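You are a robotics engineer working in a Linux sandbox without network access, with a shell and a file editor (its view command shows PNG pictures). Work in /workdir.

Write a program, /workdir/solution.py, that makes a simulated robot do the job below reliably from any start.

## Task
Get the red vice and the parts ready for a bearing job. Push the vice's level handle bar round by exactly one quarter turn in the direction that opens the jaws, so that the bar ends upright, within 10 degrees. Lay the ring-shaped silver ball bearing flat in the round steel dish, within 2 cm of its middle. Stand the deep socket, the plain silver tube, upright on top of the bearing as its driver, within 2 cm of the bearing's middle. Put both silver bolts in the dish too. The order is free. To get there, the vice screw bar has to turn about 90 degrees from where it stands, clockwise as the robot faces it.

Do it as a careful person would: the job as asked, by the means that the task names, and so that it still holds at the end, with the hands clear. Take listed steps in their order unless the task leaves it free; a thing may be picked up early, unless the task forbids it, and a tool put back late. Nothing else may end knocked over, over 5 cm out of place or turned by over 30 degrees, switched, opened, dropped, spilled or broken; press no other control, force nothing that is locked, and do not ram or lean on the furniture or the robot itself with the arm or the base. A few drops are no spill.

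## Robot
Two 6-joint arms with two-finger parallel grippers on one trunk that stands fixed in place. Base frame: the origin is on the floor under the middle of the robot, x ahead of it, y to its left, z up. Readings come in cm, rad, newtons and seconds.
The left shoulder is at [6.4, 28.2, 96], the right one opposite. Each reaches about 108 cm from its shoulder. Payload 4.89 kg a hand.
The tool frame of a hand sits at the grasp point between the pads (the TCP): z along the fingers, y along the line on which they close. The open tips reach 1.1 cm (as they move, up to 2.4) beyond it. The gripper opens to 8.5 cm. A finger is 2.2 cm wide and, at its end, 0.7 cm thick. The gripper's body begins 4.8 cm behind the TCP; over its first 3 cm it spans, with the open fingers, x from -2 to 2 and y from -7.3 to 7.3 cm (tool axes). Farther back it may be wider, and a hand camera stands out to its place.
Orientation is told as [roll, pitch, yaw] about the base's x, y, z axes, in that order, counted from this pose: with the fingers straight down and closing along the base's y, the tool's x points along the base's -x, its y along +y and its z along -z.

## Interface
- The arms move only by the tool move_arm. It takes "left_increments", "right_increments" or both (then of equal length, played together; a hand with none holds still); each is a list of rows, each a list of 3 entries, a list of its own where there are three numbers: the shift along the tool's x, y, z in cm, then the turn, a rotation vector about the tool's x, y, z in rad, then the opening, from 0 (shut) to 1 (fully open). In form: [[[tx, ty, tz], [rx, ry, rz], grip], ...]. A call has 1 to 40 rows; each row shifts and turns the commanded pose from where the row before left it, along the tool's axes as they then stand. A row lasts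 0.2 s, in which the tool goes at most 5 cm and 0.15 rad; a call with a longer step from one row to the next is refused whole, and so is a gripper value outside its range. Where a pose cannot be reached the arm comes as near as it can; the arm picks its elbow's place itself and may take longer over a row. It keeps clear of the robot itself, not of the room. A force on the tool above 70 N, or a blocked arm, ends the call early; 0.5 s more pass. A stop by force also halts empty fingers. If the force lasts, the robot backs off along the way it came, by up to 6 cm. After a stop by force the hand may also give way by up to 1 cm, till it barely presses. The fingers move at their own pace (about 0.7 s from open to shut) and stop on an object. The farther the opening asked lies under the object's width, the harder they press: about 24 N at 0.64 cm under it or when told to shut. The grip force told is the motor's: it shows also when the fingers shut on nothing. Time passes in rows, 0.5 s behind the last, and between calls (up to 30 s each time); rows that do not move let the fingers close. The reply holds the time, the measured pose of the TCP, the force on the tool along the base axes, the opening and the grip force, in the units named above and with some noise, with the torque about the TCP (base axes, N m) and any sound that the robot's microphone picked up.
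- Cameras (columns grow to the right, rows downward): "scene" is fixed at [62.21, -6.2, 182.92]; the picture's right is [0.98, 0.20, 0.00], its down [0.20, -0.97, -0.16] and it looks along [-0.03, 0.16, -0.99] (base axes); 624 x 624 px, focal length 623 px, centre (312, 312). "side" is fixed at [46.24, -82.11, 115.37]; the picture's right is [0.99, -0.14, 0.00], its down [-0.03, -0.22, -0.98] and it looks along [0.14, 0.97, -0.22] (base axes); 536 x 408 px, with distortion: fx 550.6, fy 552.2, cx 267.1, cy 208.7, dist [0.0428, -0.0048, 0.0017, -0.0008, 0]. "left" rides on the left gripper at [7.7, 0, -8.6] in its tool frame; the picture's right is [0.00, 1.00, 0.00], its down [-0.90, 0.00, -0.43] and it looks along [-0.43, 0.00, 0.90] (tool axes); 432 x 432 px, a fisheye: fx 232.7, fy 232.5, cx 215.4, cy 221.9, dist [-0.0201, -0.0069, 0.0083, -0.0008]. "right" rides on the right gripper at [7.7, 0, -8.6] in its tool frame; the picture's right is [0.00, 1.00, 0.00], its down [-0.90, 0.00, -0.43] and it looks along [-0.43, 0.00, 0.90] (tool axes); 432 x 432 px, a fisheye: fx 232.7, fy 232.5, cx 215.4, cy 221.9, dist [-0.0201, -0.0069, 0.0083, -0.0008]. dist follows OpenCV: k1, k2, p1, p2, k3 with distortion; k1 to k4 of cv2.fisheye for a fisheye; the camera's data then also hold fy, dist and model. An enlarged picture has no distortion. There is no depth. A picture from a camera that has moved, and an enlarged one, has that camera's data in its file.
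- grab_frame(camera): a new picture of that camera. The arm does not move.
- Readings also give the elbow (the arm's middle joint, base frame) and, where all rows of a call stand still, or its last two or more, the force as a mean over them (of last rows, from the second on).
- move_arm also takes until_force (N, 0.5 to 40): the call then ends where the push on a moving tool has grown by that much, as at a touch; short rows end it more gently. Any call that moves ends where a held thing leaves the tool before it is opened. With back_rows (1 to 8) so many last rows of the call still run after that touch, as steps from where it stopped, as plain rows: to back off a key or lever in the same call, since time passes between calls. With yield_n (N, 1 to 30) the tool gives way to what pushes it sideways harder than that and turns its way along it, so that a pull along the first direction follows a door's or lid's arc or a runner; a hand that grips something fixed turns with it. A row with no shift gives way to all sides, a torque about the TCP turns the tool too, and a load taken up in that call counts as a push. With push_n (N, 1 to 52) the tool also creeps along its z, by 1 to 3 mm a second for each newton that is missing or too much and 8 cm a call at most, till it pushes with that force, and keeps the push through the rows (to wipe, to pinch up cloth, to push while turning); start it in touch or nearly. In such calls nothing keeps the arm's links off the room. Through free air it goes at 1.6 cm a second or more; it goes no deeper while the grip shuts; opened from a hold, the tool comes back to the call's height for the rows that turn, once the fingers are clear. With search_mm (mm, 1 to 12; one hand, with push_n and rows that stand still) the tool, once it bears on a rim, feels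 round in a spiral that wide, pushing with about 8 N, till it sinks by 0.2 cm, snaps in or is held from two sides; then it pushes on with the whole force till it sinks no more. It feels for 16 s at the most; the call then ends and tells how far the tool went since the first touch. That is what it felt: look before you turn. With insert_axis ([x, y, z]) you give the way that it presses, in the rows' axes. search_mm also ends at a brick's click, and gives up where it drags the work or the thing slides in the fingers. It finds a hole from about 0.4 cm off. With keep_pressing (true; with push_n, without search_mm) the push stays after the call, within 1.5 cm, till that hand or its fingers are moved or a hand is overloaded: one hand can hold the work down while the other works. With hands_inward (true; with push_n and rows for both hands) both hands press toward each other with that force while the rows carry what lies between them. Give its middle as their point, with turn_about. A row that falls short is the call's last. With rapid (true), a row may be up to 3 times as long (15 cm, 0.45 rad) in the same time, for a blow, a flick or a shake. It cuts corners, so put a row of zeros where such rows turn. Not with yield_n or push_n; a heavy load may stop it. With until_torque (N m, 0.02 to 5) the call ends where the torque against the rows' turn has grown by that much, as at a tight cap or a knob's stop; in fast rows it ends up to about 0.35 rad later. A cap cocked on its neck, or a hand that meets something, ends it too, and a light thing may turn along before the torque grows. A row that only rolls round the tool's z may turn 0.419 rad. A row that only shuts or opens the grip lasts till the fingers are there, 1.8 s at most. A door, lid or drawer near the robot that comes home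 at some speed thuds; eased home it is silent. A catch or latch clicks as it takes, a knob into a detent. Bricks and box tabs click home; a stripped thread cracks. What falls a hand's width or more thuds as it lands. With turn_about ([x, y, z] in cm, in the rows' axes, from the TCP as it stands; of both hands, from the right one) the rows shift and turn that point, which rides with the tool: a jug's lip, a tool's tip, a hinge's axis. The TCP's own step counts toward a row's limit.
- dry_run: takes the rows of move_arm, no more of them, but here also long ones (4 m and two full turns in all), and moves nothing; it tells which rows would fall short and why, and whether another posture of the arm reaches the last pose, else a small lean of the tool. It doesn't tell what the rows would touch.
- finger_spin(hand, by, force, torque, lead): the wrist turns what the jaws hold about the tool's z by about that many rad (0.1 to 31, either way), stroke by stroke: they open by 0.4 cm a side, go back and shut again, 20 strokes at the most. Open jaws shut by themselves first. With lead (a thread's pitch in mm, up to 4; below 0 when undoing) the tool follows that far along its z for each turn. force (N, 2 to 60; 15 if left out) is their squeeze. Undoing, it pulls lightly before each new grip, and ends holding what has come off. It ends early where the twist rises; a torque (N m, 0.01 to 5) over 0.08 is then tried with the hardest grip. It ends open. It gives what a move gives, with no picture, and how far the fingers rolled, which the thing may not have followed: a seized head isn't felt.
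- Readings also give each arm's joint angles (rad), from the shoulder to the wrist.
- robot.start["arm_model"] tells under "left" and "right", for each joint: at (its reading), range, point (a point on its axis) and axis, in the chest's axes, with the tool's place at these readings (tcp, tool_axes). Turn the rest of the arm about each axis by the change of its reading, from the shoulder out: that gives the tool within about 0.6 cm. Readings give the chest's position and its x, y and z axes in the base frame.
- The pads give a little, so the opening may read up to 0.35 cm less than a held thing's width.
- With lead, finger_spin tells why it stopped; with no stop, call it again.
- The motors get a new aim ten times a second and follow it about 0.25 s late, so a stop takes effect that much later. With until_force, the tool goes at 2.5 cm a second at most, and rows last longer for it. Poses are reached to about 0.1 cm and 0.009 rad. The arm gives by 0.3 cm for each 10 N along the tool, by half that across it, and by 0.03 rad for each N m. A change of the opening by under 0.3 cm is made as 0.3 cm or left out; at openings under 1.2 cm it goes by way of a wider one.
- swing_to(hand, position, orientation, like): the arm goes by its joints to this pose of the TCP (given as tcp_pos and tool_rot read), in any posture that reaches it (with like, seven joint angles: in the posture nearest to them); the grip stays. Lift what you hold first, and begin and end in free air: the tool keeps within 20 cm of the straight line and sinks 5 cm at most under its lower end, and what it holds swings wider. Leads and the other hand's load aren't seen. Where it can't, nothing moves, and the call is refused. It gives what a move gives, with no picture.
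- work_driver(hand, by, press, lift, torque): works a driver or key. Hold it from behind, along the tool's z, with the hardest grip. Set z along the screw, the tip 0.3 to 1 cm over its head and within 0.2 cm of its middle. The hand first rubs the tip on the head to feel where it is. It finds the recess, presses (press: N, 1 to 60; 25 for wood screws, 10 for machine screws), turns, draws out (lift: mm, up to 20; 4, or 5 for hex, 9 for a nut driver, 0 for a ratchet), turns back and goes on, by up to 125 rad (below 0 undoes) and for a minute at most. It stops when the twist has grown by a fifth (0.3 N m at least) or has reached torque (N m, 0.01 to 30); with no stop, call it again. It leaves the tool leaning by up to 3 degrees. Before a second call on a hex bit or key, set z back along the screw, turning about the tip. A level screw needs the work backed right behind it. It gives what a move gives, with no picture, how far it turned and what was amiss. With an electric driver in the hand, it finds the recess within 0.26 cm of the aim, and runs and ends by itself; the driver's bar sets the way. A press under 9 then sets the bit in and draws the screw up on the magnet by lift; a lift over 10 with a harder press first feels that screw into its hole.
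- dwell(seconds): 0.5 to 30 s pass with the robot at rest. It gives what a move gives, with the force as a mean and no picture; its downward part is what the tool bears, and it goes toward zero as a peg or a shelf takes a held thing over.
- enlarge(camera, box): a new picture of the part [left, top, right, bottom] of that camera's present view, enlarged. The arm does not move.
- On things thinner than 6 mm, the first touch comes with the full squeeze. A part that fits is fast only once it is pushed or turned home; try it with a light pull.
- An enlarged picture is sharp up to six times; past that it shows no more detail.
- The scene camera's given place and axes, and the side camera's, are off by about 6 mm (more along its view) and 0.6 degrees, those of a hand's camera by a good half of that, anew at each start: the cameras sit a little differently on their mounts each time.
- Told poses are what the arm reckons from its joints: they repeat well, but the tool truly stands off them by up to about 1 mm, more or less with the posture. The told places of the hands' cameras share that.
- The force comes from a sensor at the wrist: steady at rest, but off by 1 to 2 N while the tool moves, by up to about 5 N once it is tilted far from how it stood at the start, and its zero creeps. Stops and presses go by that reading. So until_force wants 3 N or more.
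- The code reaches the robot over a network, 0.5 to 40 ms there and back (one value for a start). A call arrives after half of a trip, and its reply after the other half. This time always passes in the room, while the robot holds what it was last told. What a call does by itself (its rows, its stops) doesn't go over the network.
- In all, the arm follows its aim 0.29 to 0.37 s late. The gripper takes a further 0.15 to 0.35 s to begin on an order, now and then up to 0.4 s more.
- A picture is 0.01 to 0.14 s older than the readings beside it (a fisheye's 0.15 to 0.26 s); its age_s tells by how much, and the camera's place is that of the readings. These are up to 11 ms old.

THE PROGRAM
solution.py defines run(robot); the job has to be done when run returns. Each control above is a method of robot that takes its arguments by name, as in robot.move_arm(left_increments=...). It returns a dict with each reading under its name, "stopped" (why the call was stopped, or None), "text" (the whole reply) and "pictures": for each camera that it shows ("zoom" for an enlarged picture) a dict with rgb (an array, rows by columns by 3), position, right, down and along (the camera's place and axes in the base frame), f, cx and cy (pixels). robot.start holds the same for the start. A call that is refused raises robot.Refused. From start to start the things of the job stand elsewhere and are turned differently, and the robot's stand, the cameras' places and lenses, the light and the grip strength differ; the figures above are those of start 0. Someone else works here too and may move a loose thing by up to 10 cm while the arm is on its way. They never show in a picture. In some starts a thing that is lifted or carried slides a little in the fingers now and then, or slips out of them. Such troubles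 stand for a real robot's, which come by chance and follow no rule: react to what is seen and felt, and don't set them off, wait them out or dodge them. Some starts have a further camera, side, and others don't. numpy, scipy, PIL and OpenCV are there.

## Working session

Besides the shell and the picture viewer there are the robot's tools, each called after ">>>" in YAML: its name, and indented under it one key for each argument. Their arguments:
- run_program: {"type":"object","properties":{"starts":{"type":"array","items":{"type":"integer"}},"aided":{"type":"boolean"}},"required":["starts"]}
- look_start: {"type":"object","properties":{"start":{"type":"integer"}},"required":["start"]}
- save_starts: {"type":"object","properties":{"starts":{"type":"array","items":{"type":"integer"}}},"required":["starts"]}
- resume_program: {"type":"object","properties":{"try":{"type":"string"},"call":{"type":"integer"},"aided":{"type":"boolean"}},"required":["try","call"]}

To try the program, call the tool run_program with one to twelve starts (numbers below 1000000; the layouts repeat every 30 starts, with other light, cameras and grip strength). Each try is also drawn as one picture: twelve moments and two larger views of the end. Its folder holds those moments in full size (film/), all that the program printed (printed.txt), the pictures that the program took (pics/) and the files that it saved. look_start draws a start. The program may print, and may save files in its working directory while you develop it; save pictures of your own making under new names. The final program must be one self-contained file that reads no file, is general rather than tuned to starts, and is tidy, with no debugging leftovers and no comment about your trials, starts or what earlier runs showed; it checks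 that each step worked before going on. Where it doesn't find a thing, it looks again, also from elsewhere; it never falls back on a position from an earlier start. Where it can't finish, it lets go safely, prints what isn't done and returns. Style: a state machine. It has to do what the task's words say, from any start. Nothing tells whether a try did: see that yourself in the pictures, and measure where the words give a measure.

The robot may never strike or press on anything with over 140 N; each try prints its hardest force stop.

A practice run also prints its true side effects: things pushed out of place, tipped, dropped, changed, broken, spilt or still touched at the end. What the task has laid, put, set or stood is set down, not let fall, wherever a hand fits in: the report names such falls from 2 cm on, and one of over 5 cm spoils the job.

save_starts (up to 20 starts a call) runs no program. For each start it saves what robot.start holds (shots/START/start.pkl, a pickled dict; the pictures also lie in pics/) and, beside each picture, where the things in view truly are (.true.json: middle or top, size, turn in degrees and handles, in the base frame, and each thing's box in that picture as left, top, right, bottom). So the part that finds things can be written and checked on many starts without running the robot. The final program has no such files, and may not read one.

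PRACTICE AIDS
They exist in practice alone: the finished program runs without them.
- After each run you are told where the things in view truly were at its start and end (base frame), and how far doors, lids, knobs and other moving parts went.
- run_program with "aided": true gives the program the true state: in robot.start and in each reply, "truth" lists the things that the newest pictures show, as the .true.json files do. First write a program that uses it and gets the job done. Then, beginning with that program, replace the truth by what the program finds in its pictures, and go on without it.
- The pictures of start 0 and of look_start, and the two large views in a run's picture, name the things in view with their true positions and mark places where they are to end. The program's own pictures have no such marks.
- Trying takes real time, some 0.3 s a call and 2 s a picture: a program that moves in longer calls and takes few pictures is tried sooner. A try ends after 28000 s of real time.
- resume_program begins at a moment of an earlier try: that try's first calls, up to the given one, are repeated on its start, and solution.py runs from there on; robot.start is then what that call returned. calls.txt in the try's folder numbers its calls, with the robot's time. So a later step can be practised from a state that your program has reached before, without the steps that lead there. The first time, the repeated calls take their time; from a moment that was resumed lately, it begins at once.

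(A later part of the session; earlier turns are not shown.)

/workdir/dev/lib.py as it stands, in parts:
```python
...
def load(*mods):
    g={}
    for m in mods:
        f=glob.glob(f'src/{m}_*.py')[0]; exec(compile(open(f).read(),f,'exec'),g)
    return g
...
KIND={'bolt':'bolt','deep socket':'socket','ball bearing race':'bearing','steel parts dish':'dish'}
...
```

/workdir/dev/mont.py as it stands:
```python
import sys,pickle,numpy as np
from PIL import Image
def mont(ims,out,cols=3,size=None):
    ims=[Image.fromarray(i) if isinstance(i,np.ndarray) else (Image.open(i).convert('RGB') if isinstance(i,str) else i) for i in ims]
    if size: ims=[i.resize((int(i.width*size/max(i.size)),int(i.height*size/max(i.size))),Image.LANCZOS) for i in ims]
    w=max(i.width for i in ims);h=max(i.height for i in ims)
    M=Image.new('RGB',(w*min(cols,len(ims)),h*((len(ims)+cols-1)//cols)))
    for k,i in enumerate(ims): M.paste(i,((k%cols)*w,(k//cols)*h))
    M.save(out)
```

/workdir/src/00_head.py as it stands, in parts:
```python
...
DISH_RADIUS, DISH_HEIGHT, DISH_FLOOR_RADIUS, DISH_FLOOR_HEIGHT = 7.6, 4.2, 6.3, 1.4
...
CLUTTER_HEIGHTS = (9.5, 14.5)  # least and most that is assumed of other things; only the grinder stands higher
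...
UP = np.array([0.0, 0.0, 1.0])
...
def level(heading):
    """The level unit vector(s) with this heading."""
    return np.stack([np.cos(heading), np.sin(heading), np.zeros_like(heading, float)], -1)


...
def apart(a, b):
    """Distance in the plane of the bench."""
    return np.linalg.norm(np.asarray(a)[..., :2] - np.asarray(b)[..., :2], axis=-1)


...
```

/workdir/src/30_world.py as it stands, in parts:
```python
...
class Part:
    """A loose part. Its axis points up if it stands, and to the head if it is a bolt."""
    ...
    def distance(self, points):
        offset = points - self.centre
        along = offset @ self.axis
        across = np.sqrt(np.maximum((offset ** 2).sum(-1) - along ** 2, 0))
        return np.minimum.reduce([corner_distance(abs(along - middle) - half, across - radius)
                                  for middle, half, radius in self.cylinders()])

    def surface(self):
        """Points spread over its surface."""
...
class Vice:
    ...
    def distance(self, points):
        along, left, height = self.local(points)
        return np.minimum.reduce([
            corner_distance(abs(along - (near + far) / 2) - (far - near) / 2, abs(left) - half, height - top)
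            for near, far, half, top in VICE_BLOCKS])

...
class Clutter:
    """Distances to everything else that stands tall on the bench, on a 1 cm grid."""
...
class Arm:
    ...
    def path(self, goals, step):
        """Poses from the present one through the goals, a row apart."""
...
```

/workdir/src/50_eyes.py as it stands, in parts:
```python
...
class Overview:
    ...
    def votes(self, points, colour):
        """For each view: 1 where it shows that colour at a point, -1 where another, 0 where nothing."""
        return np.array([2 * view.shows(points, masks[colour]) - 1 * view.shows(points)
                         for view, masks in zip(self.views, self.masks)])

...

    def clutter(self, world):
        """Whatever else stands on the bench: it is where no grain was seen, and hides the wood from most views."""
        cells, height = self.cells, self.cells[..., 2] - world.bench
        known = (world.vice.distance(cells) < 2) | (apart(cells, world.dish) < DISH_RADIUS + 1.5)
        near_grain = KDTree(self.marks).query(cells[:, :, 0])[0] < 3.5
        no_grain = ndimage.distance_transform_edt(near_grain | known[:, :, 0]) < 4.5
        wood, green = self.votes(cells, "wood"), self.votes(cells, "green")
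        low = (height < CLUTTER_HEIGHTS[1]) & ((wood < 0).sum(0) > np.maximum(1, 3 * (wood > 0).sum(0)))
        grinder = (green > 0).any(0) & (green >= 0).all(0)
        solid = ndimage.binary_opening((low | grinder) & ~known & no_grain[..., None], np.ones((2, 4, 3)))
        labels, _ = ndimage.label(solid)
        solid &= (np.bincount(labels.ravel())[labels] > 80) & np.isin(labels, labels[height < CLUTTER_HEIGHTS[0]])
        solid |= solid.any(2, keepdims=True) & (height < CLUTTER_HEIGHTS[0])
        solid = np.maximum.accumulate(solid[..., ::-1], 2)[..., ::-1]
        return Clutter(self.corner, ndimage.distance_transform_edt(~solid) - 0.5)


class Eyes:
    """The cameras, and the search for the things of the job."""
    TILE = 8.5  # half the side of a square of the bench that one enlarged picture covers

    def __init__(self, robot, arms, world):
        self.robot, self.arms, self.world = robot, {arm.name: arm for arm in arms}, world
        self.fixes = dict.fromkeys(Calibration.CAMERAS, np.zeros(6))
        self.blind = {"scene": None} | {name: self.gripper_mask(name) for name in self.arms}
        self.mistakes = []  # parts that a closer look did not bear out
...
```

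```bash
cd /workdir; cat dev/t21.py; echo ------; cat dev/t24.py; echo ------; cat dev/lib.py; echo -----; cat dev/brief.py; echo ----; cat dev/inj_collect.py; ls dev runs
```

```text
import sys; sys.path.insert(0,'dev')
from lib import *
import cv2
g=load('00','10','30','50'); globals().update(g)
ims=[]
for r in sorted(glob.glob('runs/'+sys.argv[1])):
    s=int(r.split('start')[1])
    W=pickle.load(open(f'{r}/world.pkl','rb')); P=pickle.load(open(f'{r}/pics.pkl','rb'))
    tr={t['name']:t for p in P[::-1] for t in p['truth'] or []}
    vy=tr['vice screw bar']['centre'][1]; dish=np.array(tr['steel parts dish']['centre']); vice=Vice(np.array([54.8,vy,84.6]),0.)
    class R: start=pickle.load(open(f'shots/{s%10}/start.pkl','rb'))
    class A:
        def __init__(s,n): s.name=n
    E=Eyes(R,[A('left'),A('right')],None); E.fixes=W['fixes']
    shots=[sh for i,sh in enumerate(W['shots']) if i not in eval(sys.argv[2])]
    ov=Overview([E.view_of(*sh) for sh in shots],W['marks'])
    w=World(); w.vice=vice; w.dish=dish; w.bench=80
    t=time.process_time(); solid=ov.clutter(w).distances<0
    H=(solid*(np.arange(solid.shape[2])+1)).max(2)
    im=cv2.applyColorMap((H*8).astype(np.uint8),cv2.COLORMAP_TURBO)[...,::-1]
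    im=cv2.resize(np.ascontiguousarray(im[::-1,::-1]),None,fx=4,fy=4,interpolation=0)
    def px(x,y): return int((ov.corner[1]+104.5-y)*4),int((ov.corner[0]+64.5-x)*4)
    for a,b in (((100.5,vy-39.5),(125,vy-3.5)),((59,vy+10),(63,vy+25)),((67,vy+27.5),(99,vy+48.5))): cv2.rectangle(im,px(*a),px(*b),(255,255,255),1)
    cv2.circle(im,px(*dish[:2]),30,(255,255,255),1)
    cv2.putText(im,str(s),(380,250),0,.6,(255,255,255))
    ims.append(im); print(s,'wheel top',H[int(69.5-ov.corner[0])].max(),'motor',H[int(83-ov.corner[0])].max(),'far',H[int(96.5-ov.corner[0]),45:].max(),'%.1fs'%(time.process_time()-t))
mont(ims,'/tmp/c.png',3)
------
import sys; sys.path.insert(0,'dev')
from lib import *
g=load('00','10','30','50'); globals().update(g)
old=Part.features
def variant(v):
    def features(self,eye):
        if self.kind!='bolt' or v==0: return old(self,eye)
        axis=self.axis; start,end=self.centre-2.9*axis,self.centre+2.9*axis; neck=end-HEAD_LENGTH*axis
        head=np.r_[rims(neck, end, 0.9, eye), flanks(neck, end, 0.9, eye)]
        fl=flanks(start,neck,SHANK_RADIUS,eye); tip=ring(start,axis,SHANK_RADIUS,eye-start,1.3)
        crest = ring(start, axis, SHANK_RADIUS, eye - self.centre, 0.8)
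        thread = np.concatenate([crest + np.r_[shift, 0, 0, 0] for shift in np.linspace(0, neck - start, 30)])
        if v==1: return [head,fl,tip],[]
        if v==2: return [head,np.r_[fl,tip]],[line(start,neck)]
        if v==3: return [head,np.r_[fl,thread[::3]]],[line(start,neck)]
        if v==4: return [head],np.array_split(line(start,neck),2)
        if v==5: return [head,tip],np.array_split(line(start,neck),2)
    Part.features=features
data=[]
for r in sorted(glob.glob('runs/011_*')+glob.glob('runs/009_*')):
    for i,p in enumerate(pickle.load(open(f'{r}/pics.pkl','rb'))):
        if p['name'].startswith('approach'): data.append((r[5:],i,View(p['pic'],p['fix']),p['truth'],np.array(p['read'][p['cam']+'_tcp_pos'])))
for run,L,fix in logs('008_*',g):
    for l in L:
        if l['cam']!='scene' and 'model' not in l['pic']: data.append((run,l['i'],l['view'],l['truth'],np.array(l['read'][l['cam']+'_tcp_pos'])))
D=[]
for r,i,view,truth,tcp in data:
    b=[t for t in truth or [] if t['name']=='bolt' and apart(t['centre'],tcp)<2.5 and t['centre'][2]<81.2 and 5<tcp[2]-t['centre'][2]<12]
    if b: D.append((r,i,view,b[0],truth))
print(len(D))
for v in map(int,sys.argv[1:]):
    variant(v); H=[];F=[]
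    for r,i,view,s,truth in D:
        ax=level(np.radians(s['yaw']+180+4)); c=np.r_[s['centre'][:2],80]
        def look(c,half): 
            gs=[Part.resting('bolt',c,level(heading_of(ax)+a)) for a in np.radians([-10,0,10])]
            f=search(view,gs,half)[0]; return search(view,[replace(f,axis=level(heading_of(f.axis)+a)) for a in np.radians([-6,-3,0,3,6])],.6,fine=True)[0]
        f=look(c+[.3,.4,0],2); e=f.centre-s['centre']
        H.append((round(float(f.score),2),r[4:],i,round(float(e@ax),2),round(float(np.cross(ax,e)[2]),2)))
        for side in (-1,1): F.append(round(float(look(c+side*3.8*np.cross(UP,ax),2).score),2))
    print('variant',v,'\n',sorted(H)[:5],'\n along',np.sort([abs(h[3]) for h in H])[-4:],'across',np.sort([abs(h[4]) for h in H])[-4:],'median',np.median([h[0] for h in H]),' false',sorted(F)[::-1][:8])
------
import sys,glob,pickle,time,json,os
sys.path.insert(0,'dev')
from mont import mont
def load(*mods):
    g={}
    for m in mods:
        f=glob.glob(f'src/{m}_*.py')[0]; exec(compile(open(f).read(),f,'exec'),g)
    return g
import numpy as np
KIND={'bolt':'bolt','deep socket':'socket','ball bearing race':'bearing','steel parts dish':'dish'}
def logs(pat,g):
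    for d in sorted(sum([glob.glob('runs/'+p) for p in pat.split(',')],[])):
        if not os.path.exists(d+'/fix.pkl'): continue
        fix=pickle.load(open(d+'/fix.pkl','rb')); L=pickle.load(open(d+'/log.pkl','rb'))
        for i,l in enumerate(L):
            p=np.array(l['pic']['position']); r=l['read']
            if r is None: continue
            cam='scene' if p[2]>150 else min(('left','right'),key=lambda h:np.linalg.norm(p-r[h+'_tcp_pos']))
            if cam!='scene' and np.linalg.norm(p-r[cam+'_tcp_pos'])>13: cam='side'
            l['cam']=cam; l['i']=i; l['run']=d[5:]
            if cam!='side': l['view']=g['View'](l['pic'],fix[cam])
            l['things']=[dict(t,kind=KIND[t['name']]) for t in l['truth'] or [] if t['name'] in KIND]
        yield d[5:],[l for l in L if 'view' in l],fix
-----
import sys,glob,re
for d in sorted(glob.glob('runs/'+sys.argv[1])):
    L=[l.rstrip() for l in open(d+'/log.txt') if not l.startswith('      pic')]
    out=[]
    for l in L:
        if l.startswith('    stop'):
            if 'TOUCH' in l: out.append('T%s'%re.search(r'err \[.*?, .*?, (.*?)\]',l).group(1))
            else: out.append('<'+('slip' if 'held thing' in l else l[9:90])+'>')
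        elif l.startswith('    '): out.append('<'+l[4:60]+'>')
        else:
            st,nx=l.split()[0].split('>'); w=l.split()
            if st in('choose','replan') and nx!='finish': out.append('| %s%s %s %s %s'%('RE'*(st=='replan'),w[4][0],re.match(r'[a-z~]+',w[5]).group(),'DISH' if 'DISH' in l else 'bench',w[-1]))
            elif st in('calibrate','feel_bench'): out.append('%s(%s)'%(st[:4],w[5]))
            elif (st,nx) in(('approach','survey'),('approach','choose'),('grasp','survey'),('carry','replan'),('aim','replan'),('set_down','replan'),('set_down','recover'),('choose','finish'),('replan','finish'),('turn_bar','turn_bar'),('survey','survey')) or st=='finish': out.append(st+'>'+nx+(' '.join(w[1:4]) if st=='finish' else ''))
            elif st=='survey' and l.count(' s0.')!=4: out.append('MISSING')
    print(d[5:],' '.join(out)); print('   ',open(d+'/printed.txt').read().strip()[-300:])
----
LOOKOUTS += [[70, 42, 117, 0, -0.4, 0], [80, 40, 117, 0, 0, 0]]
def _true(job,name): 
    return [t for t in job.robot.truth if t['name']==name]
def _collect(self):
    _STATE[0]='calibrate'
    self.calibrate(); w=self.world; w.bench=80.0; self.adopt_calibration(80.0)
    self.eyes.grab('scene')
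    s=_true(self,'deep socket')[0]; d=_true(self,'steel parts dish')[0]
    w.dish=np.r_[d['centre'][:2],80.]
    v=[t for t in self.robot.truth if 'vice' in t['name']]; _p(v)
    ov=Overview([self.eyes.view_of(*shot) for shot in self.shots], self.marks)
    w.vice=self.eyes.vice_near('scene',ov.red_middle())
    w.clutter=ov.clutter(w)
    w.parts=[Part.resting('bolt',np.r_[t['centre'][:2],80.],level(np.radians(t['yaw']+180))) for t in _true(self,'bolt')]
    w.parts+=[Part.resting('bearing',np.r_[t['centre'][:2],80.]) for t in _true(self,'ball bearing race')]
    part=Part.resting('socket',np.r_[s['centre'][:2],80.]); w.parts.append(part)
    arm=self.arms[1]
    # take it at 45 degrees and lay it down
    best=None
    for pitch in (-0.78,0.78):
      for yaw in np.arange(24)*np.pi/12:
        pose=np.array([0,0,0,0,pitch,yaw]); tool=axes_of(pose)[:,2]
        pose[:3]=part.centre+0.5*UP-tool*1.4; pose=arm.unwound(pose[None])[0]
        c=self.planner.costs(arm,pose[None],4.2,ignore=[part])[0]
        if best is None or c<best[0]: best=(c,pose)
    _p(best)
    if not np.isfinite(best[0]): return
    pose=best[1]; arm.open_to(4.2); self.go(arm,moved(pose,HOVER*UP))
    _STATE[0]='standing'; self.eyes.zoom('right',part.centre,5); self.eyes.zoom('scene',part.centre,4)
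    arm.move(pose,step=.5,touch=6); arm.open_to(0); w.parts.remove(part)
    hold=Hold.taken(part,pose,True); arm.move(moved(pose,5*UP),step=1)
    place,c=self.planner.set_down(arm,hold,False,pose); _p(place,c)
    self.go(arm,moved(place,5*UP),hold.part.surface()); self.lower(arm,place,1.2,.9)
    lying=hold.part_at(arm.pose); arm.open_to(4.2); arm.move(moved(arm.pose,HOVER*UP),step=1)
    _STATE[0]='lying'; self.eyes.zoom('right',lying.centre,6.5); _p(_truth(self.robot.truth))
    p=arm.pose; p[:2]=lying.centre[:2]; p[2]=90; p[4]=0; arm.move(p); self.eyes.zoom('right',lying.centre,6.5)
    p[4]=-place[4]; p[:2]=2*lying.centre[:2]-place[:2]; p[2]=93
    if arm.clearance(w,p[None],4.2)[0]>1: arm.move(p); self.eyes.zoom('right',lying.centre,6.5)
    w.parts.append(lying); self.park()
    self.eyes.zoom('scene',lying.centre,9.5)
    _STATE[0]='tiles'
    for t in self.eyes.tiles(): self.eyes.zoom('scene',t+UP,14.7)
    _p(_truth(self.robot.truth))
Job.run=_collect
dev:
a.png
aided_job.py
b.png
base.py
brief.py
build.sh
c.png
cal.py
clut.py
core.py
inj_collect.py
lib.py
m0.png
m12.png
m16.png
m4.png
m8.png
marks.py
meas.py
mkfix.py
mont.py
p1.py
p2.py
show.py
summ.py
t1.py
t10.py
t11.py
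t12.py
t2.py
t20.py
t21.py
t22.py
t23.py
t24.py
t3.py
t4.py
t5.py
t6.py
t7.py
t8.py
t9.py
trace.py
view_tmp.py

runs:
002_start0
003_start0
004_start2
004_start5
005_start10
005_start11
005_start15
005_start18
005_start19
005_start44
005_start6
005_start7
006_start0
007_start0
008_start0
008_start1
008_start2
008_start3
008_start4
008_start5
008_start6
008_start7
008_start8
008_start9
009_start11
009_start6
010_start30
010_start31
010_start32
010_start33
010_start34
010_start35
010_start36
010_start37
010_start38
010_start39
011_start11
011_start15
011_start18
011_start19
011_start31
011_start6
```

```bash
cd /workdir; python dev/t21.py '011_*' '()' && cp /tmp/c.png /tmp/c1.png; python - <<'P'
import sys; sys.path.insert(0,'dev')
from lib import *
W=pickle.load(open('runs/011_start15/world.pkl','rb'))
import cv2
mont([cv2.resize(p['rgb'],(432,432)) for c,p in W['shots']],'/tmp/d.png',3)
P
```

```text
11 wheel top 24 motor 21 far 23 1.2s
15 wheel top 25 motor 20 far 23 0.9s
18 wheel top 24 motor 21 far 23 0.8s
19 wheel top 24 motor 22 far 23 0.9s
31 wheel top 24 motor 20 far 23 1.1s
6 wheel top 24 motor 21 far 23 0.9s
```

View /tmp/c1.png

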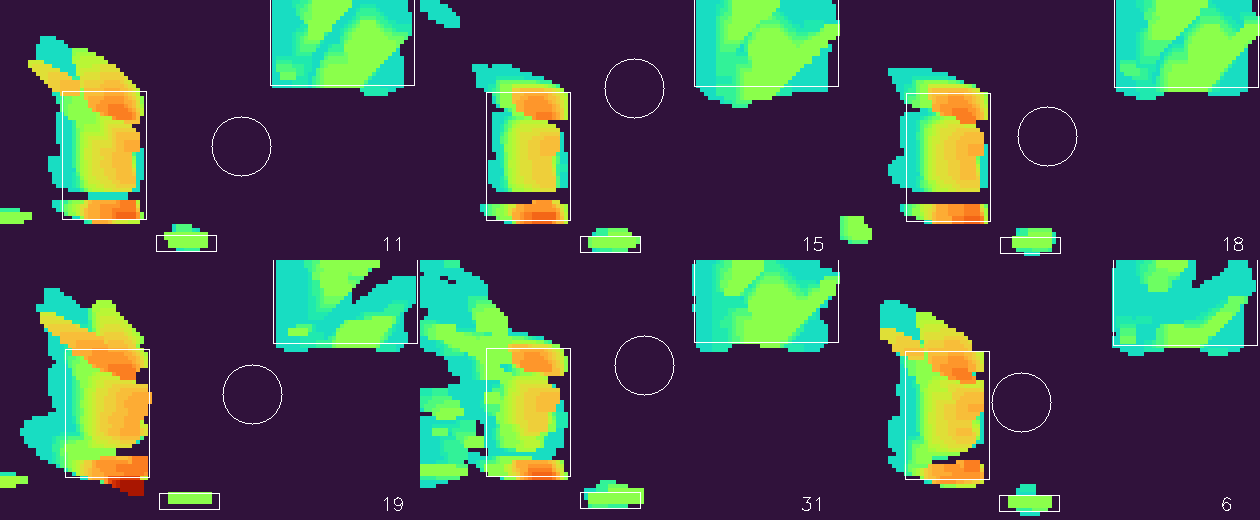

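View /tmp/d.png

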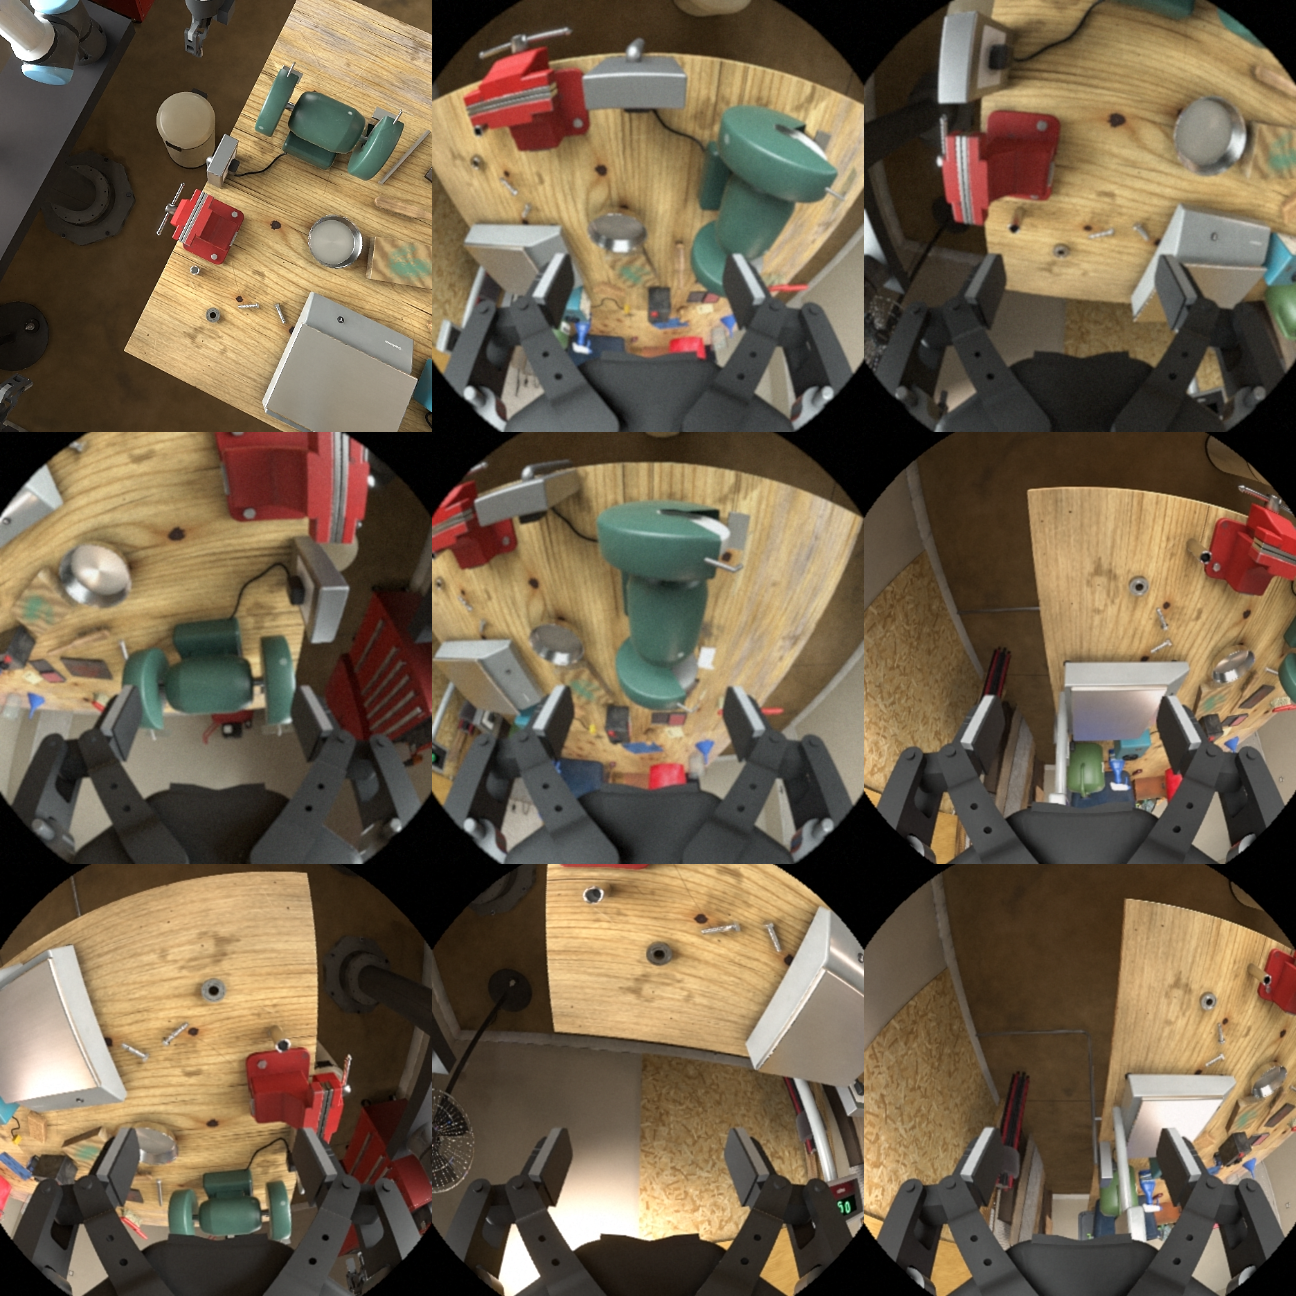

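```bash
cd /workdir; python - <<'P'
import re
s=open('src/50_eyes.py').read()
old=s[s.index('    def clutter(self, world):'):s.index('class Eyes:')]
new='''    def clutter(self, world):
        """Whatever else stands on the bench: it is where no grain or part was seen, and hides the wood from most views."""
        cells, height = self.cells, self.cells[..., 2] - world.bench
        known = (world.vice.distance(cells) < 2) | (apart(cells, world.dish) < DISH_RADIUS + 1.5)
        marks = np.concatenate([self.marks] + [part.surface() for part in world.parts])
        near_marks = KDTree(marks[:, :2]).query(cells[:, :, 0, :2])[0] < 3.5
        unmarked = ndimage.distance_transform_edt(near_marks | known[:, :, 0]) < 4.5
        wood, green = self.votes(cells, "wood"), self.votes(cells, "green")
        low = (height < CLUTTER_HEIGHTS[1]) & ((wood < 0).sum(0) > np.maximum(1, 3 * (wood > 0).sum(0)))
        low &= low[..., 4:7].any(2, keepdims=True)
        grinder = (green > 0).any(0) & (green >= 0).all(0)
        solid = ndimage.binary_opening((low | grinder) & ~known & unmarked[..., None], np.ones((2, 4, 3)))
        labels, _ = ndimage.label(solid)
        solid &= (np.bincount(labels.ravel())[labels] > 80) & np.isin(labels, labels[height < CLUTTER_HEIGHTS[0]])
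        solid |= solid.any(2, keepdims=True) & (height < CLUTTER_HEIGHTS[0])
        solid = np.maximum.accumulate(solid[..., ::-1], 2)[..., ::-1]
        return Clutter(self.corner, ndimage.distance_transform_edt(~solid) - 0.5)


'''
open('src/50_eyes.py','w').write(s.replace(old,new))
t=open('dev/t21.py').read()
t=t.replace("w.bench=80\n","w.bench=80\n    if len(sys.argv)>3: w.parts=[Part(KIND[t['name']],np.array(t['centre']),level(np.radians(t['yaw']+180)) if t['name']=='bolt' else UP) for t in next(p['truth'] for p in P if p['truth']) if t['name'] in KIND and 'dish' not in t['name']]\n")
t=t.replace("tr={t['name']:t for p in P[::-1] for t in p['truth'] or []}","tr={t['name']:t for p in P[::-1] for t in p['truth'] or []}")
open('dev/t21.py','w').write(t)
P
python dev/t21.py '011_*' '()' >/dev/null && cp /tmp/c.png /tmp/c1.png;  python dev/t21.py '010_*' '(5,10,)' >/dev/null && cp /tmp/c.png /tmp/c2.png; python - <<'P'
import cv2,numpy as np
a=cv2.imread('/tmp/c1.png');b=cv2.imread('/tmp/c2.png'); cv2.imwrite('/tmp/c.png',np.vstack([a,b]))
P
```

```text
(no output)
```

View /tmp/c.png

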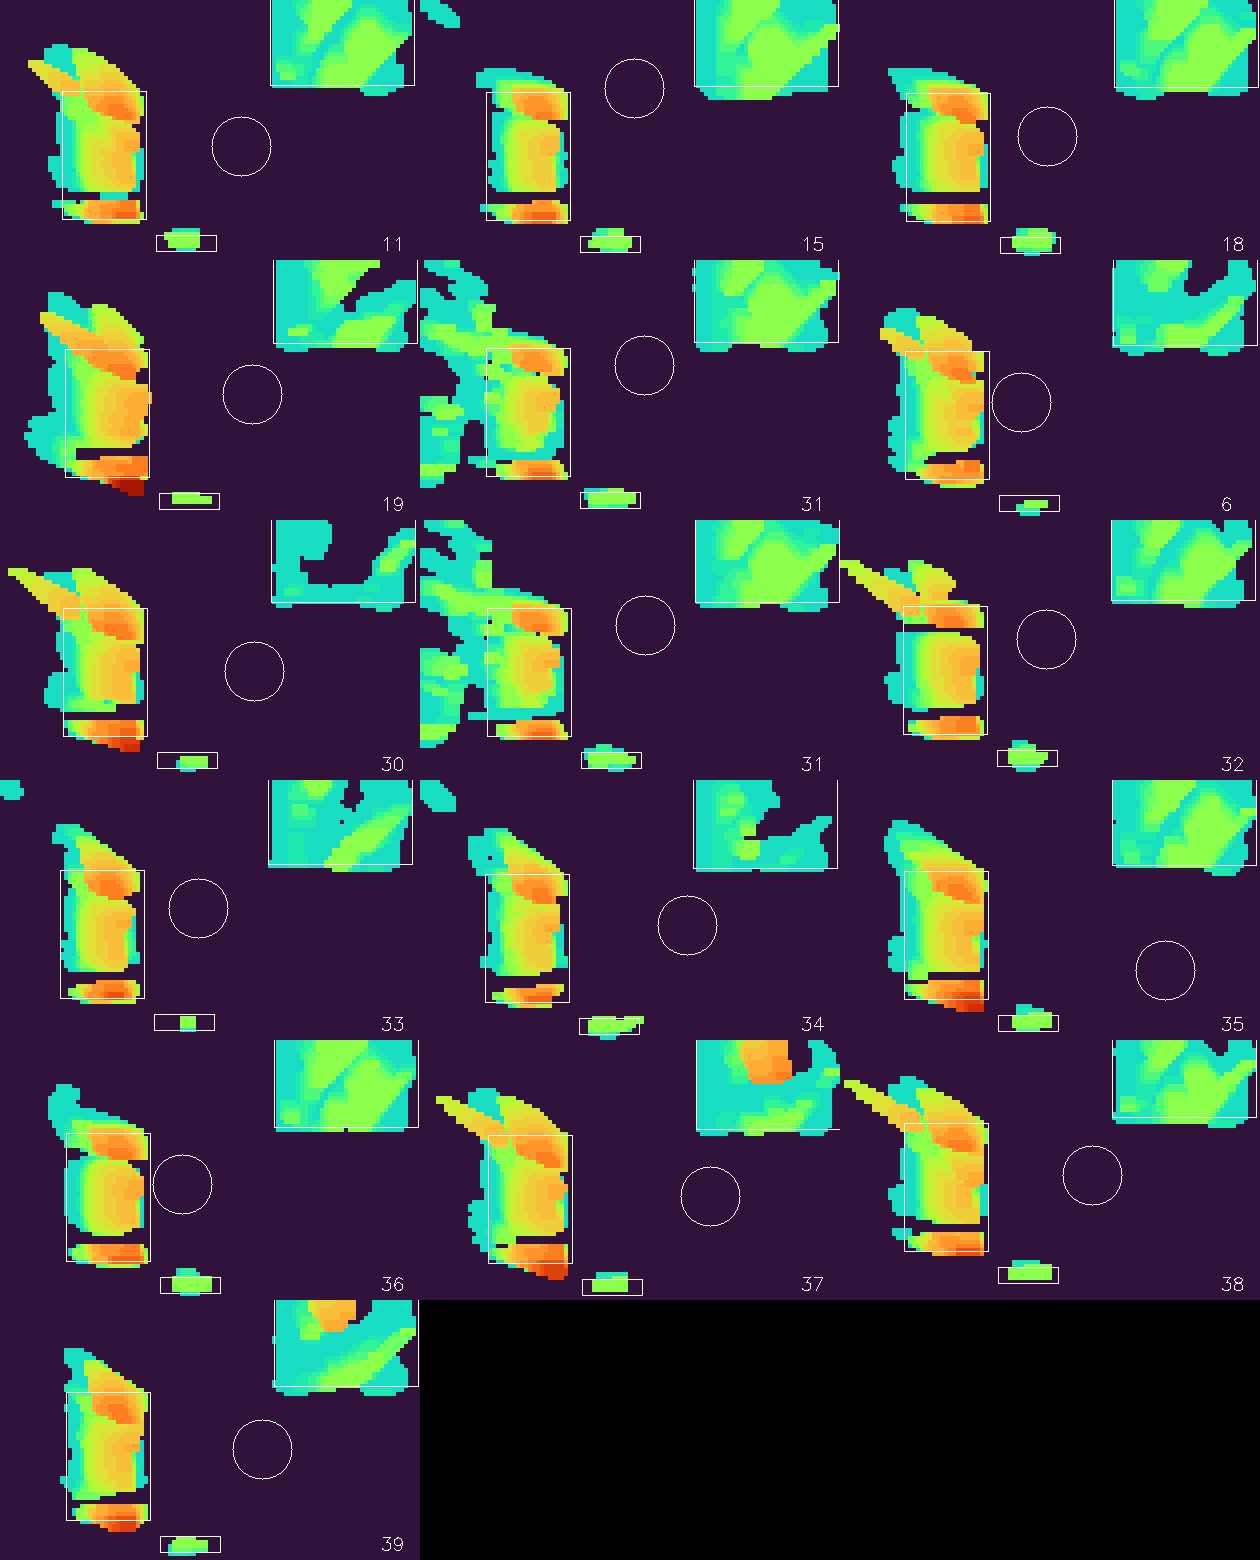

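```bash
cd /workdir; python - <<'P'
s=open('src/50_eyes.py').read()
s=s.replace("""        low &= low[..., 4:7].any(2, keepdims=True)
""","""        low &= (wood[0, ..., :1] <= 0) | (wood[..., :1].sum(0) <= 0)  # not where its foot is seen bare
""")
open('src/50_eyes.py','w').write(s)
P
cat > /tmp/cc.sh <<'E'
cd /workdir
python dev/t21.py '011_*' '()' $1 >/dev/null && cp /tmp/c.png /tmp/c1.png;  python dev/t21.py '010_*' '(5,10,)' $1 >/dev/null && cp /tmp/c.png /tmp/c2.png; python - <<'P'
import cv2,numpy as np
a=cv2.imread('/tmp/c1.png');b=cv2.imread('/tmp/c2.png'); cv2.imwrite('/tmp/c.png',cv2.resize(np.vstack([a,b]),None,fx=.75,fy=.75,interpolation=cv2.INTER_AREA))
P
E
bash /tmp/cc.sh p
```

```text
(no output)
```

View /tmp/c.png

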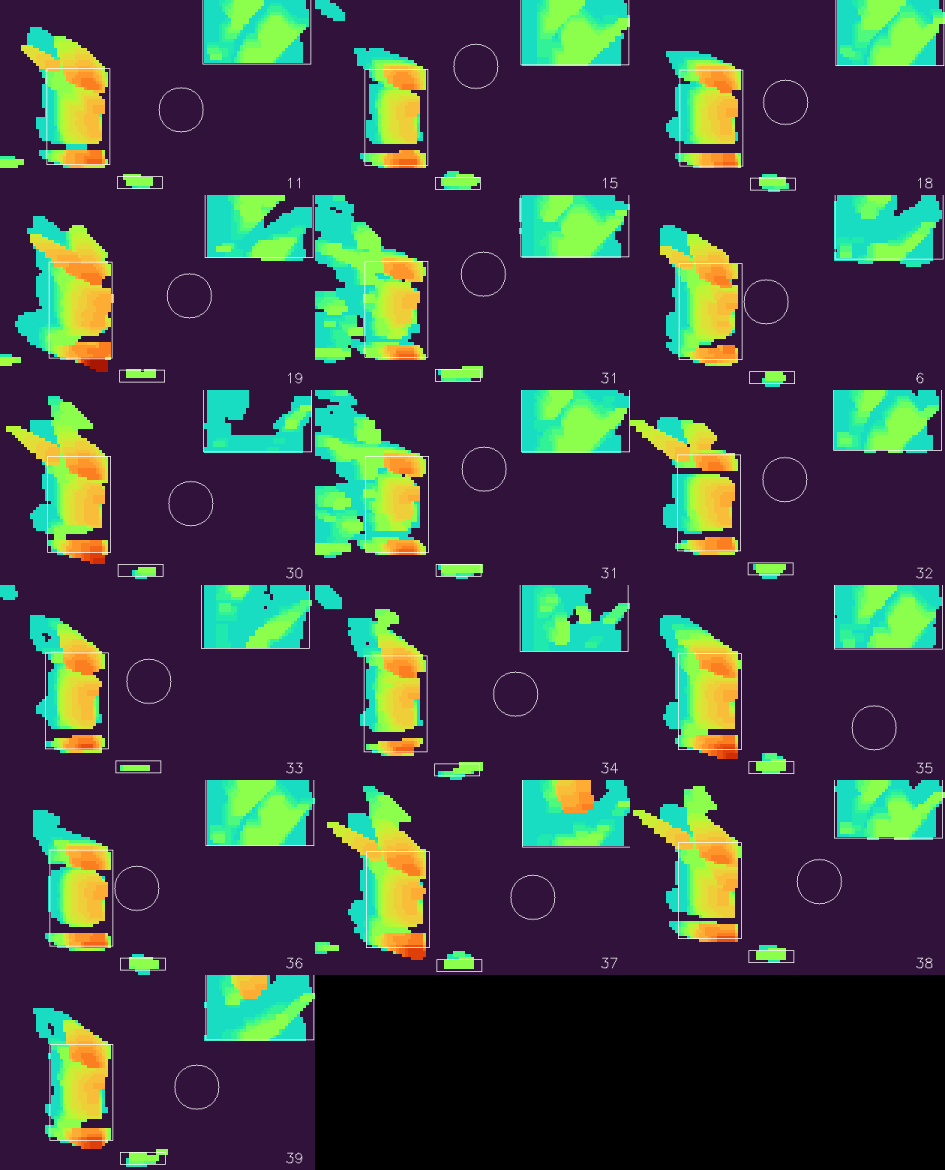

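```bash
cd /workdir; bash /tmp/cc.sh; python - <<'P'
import cv2
a=cv2.imread('/tmp/c.png'); cv2.imwrite('/tmp/c.png',a[:780])
P
```

```text
(no output)
```

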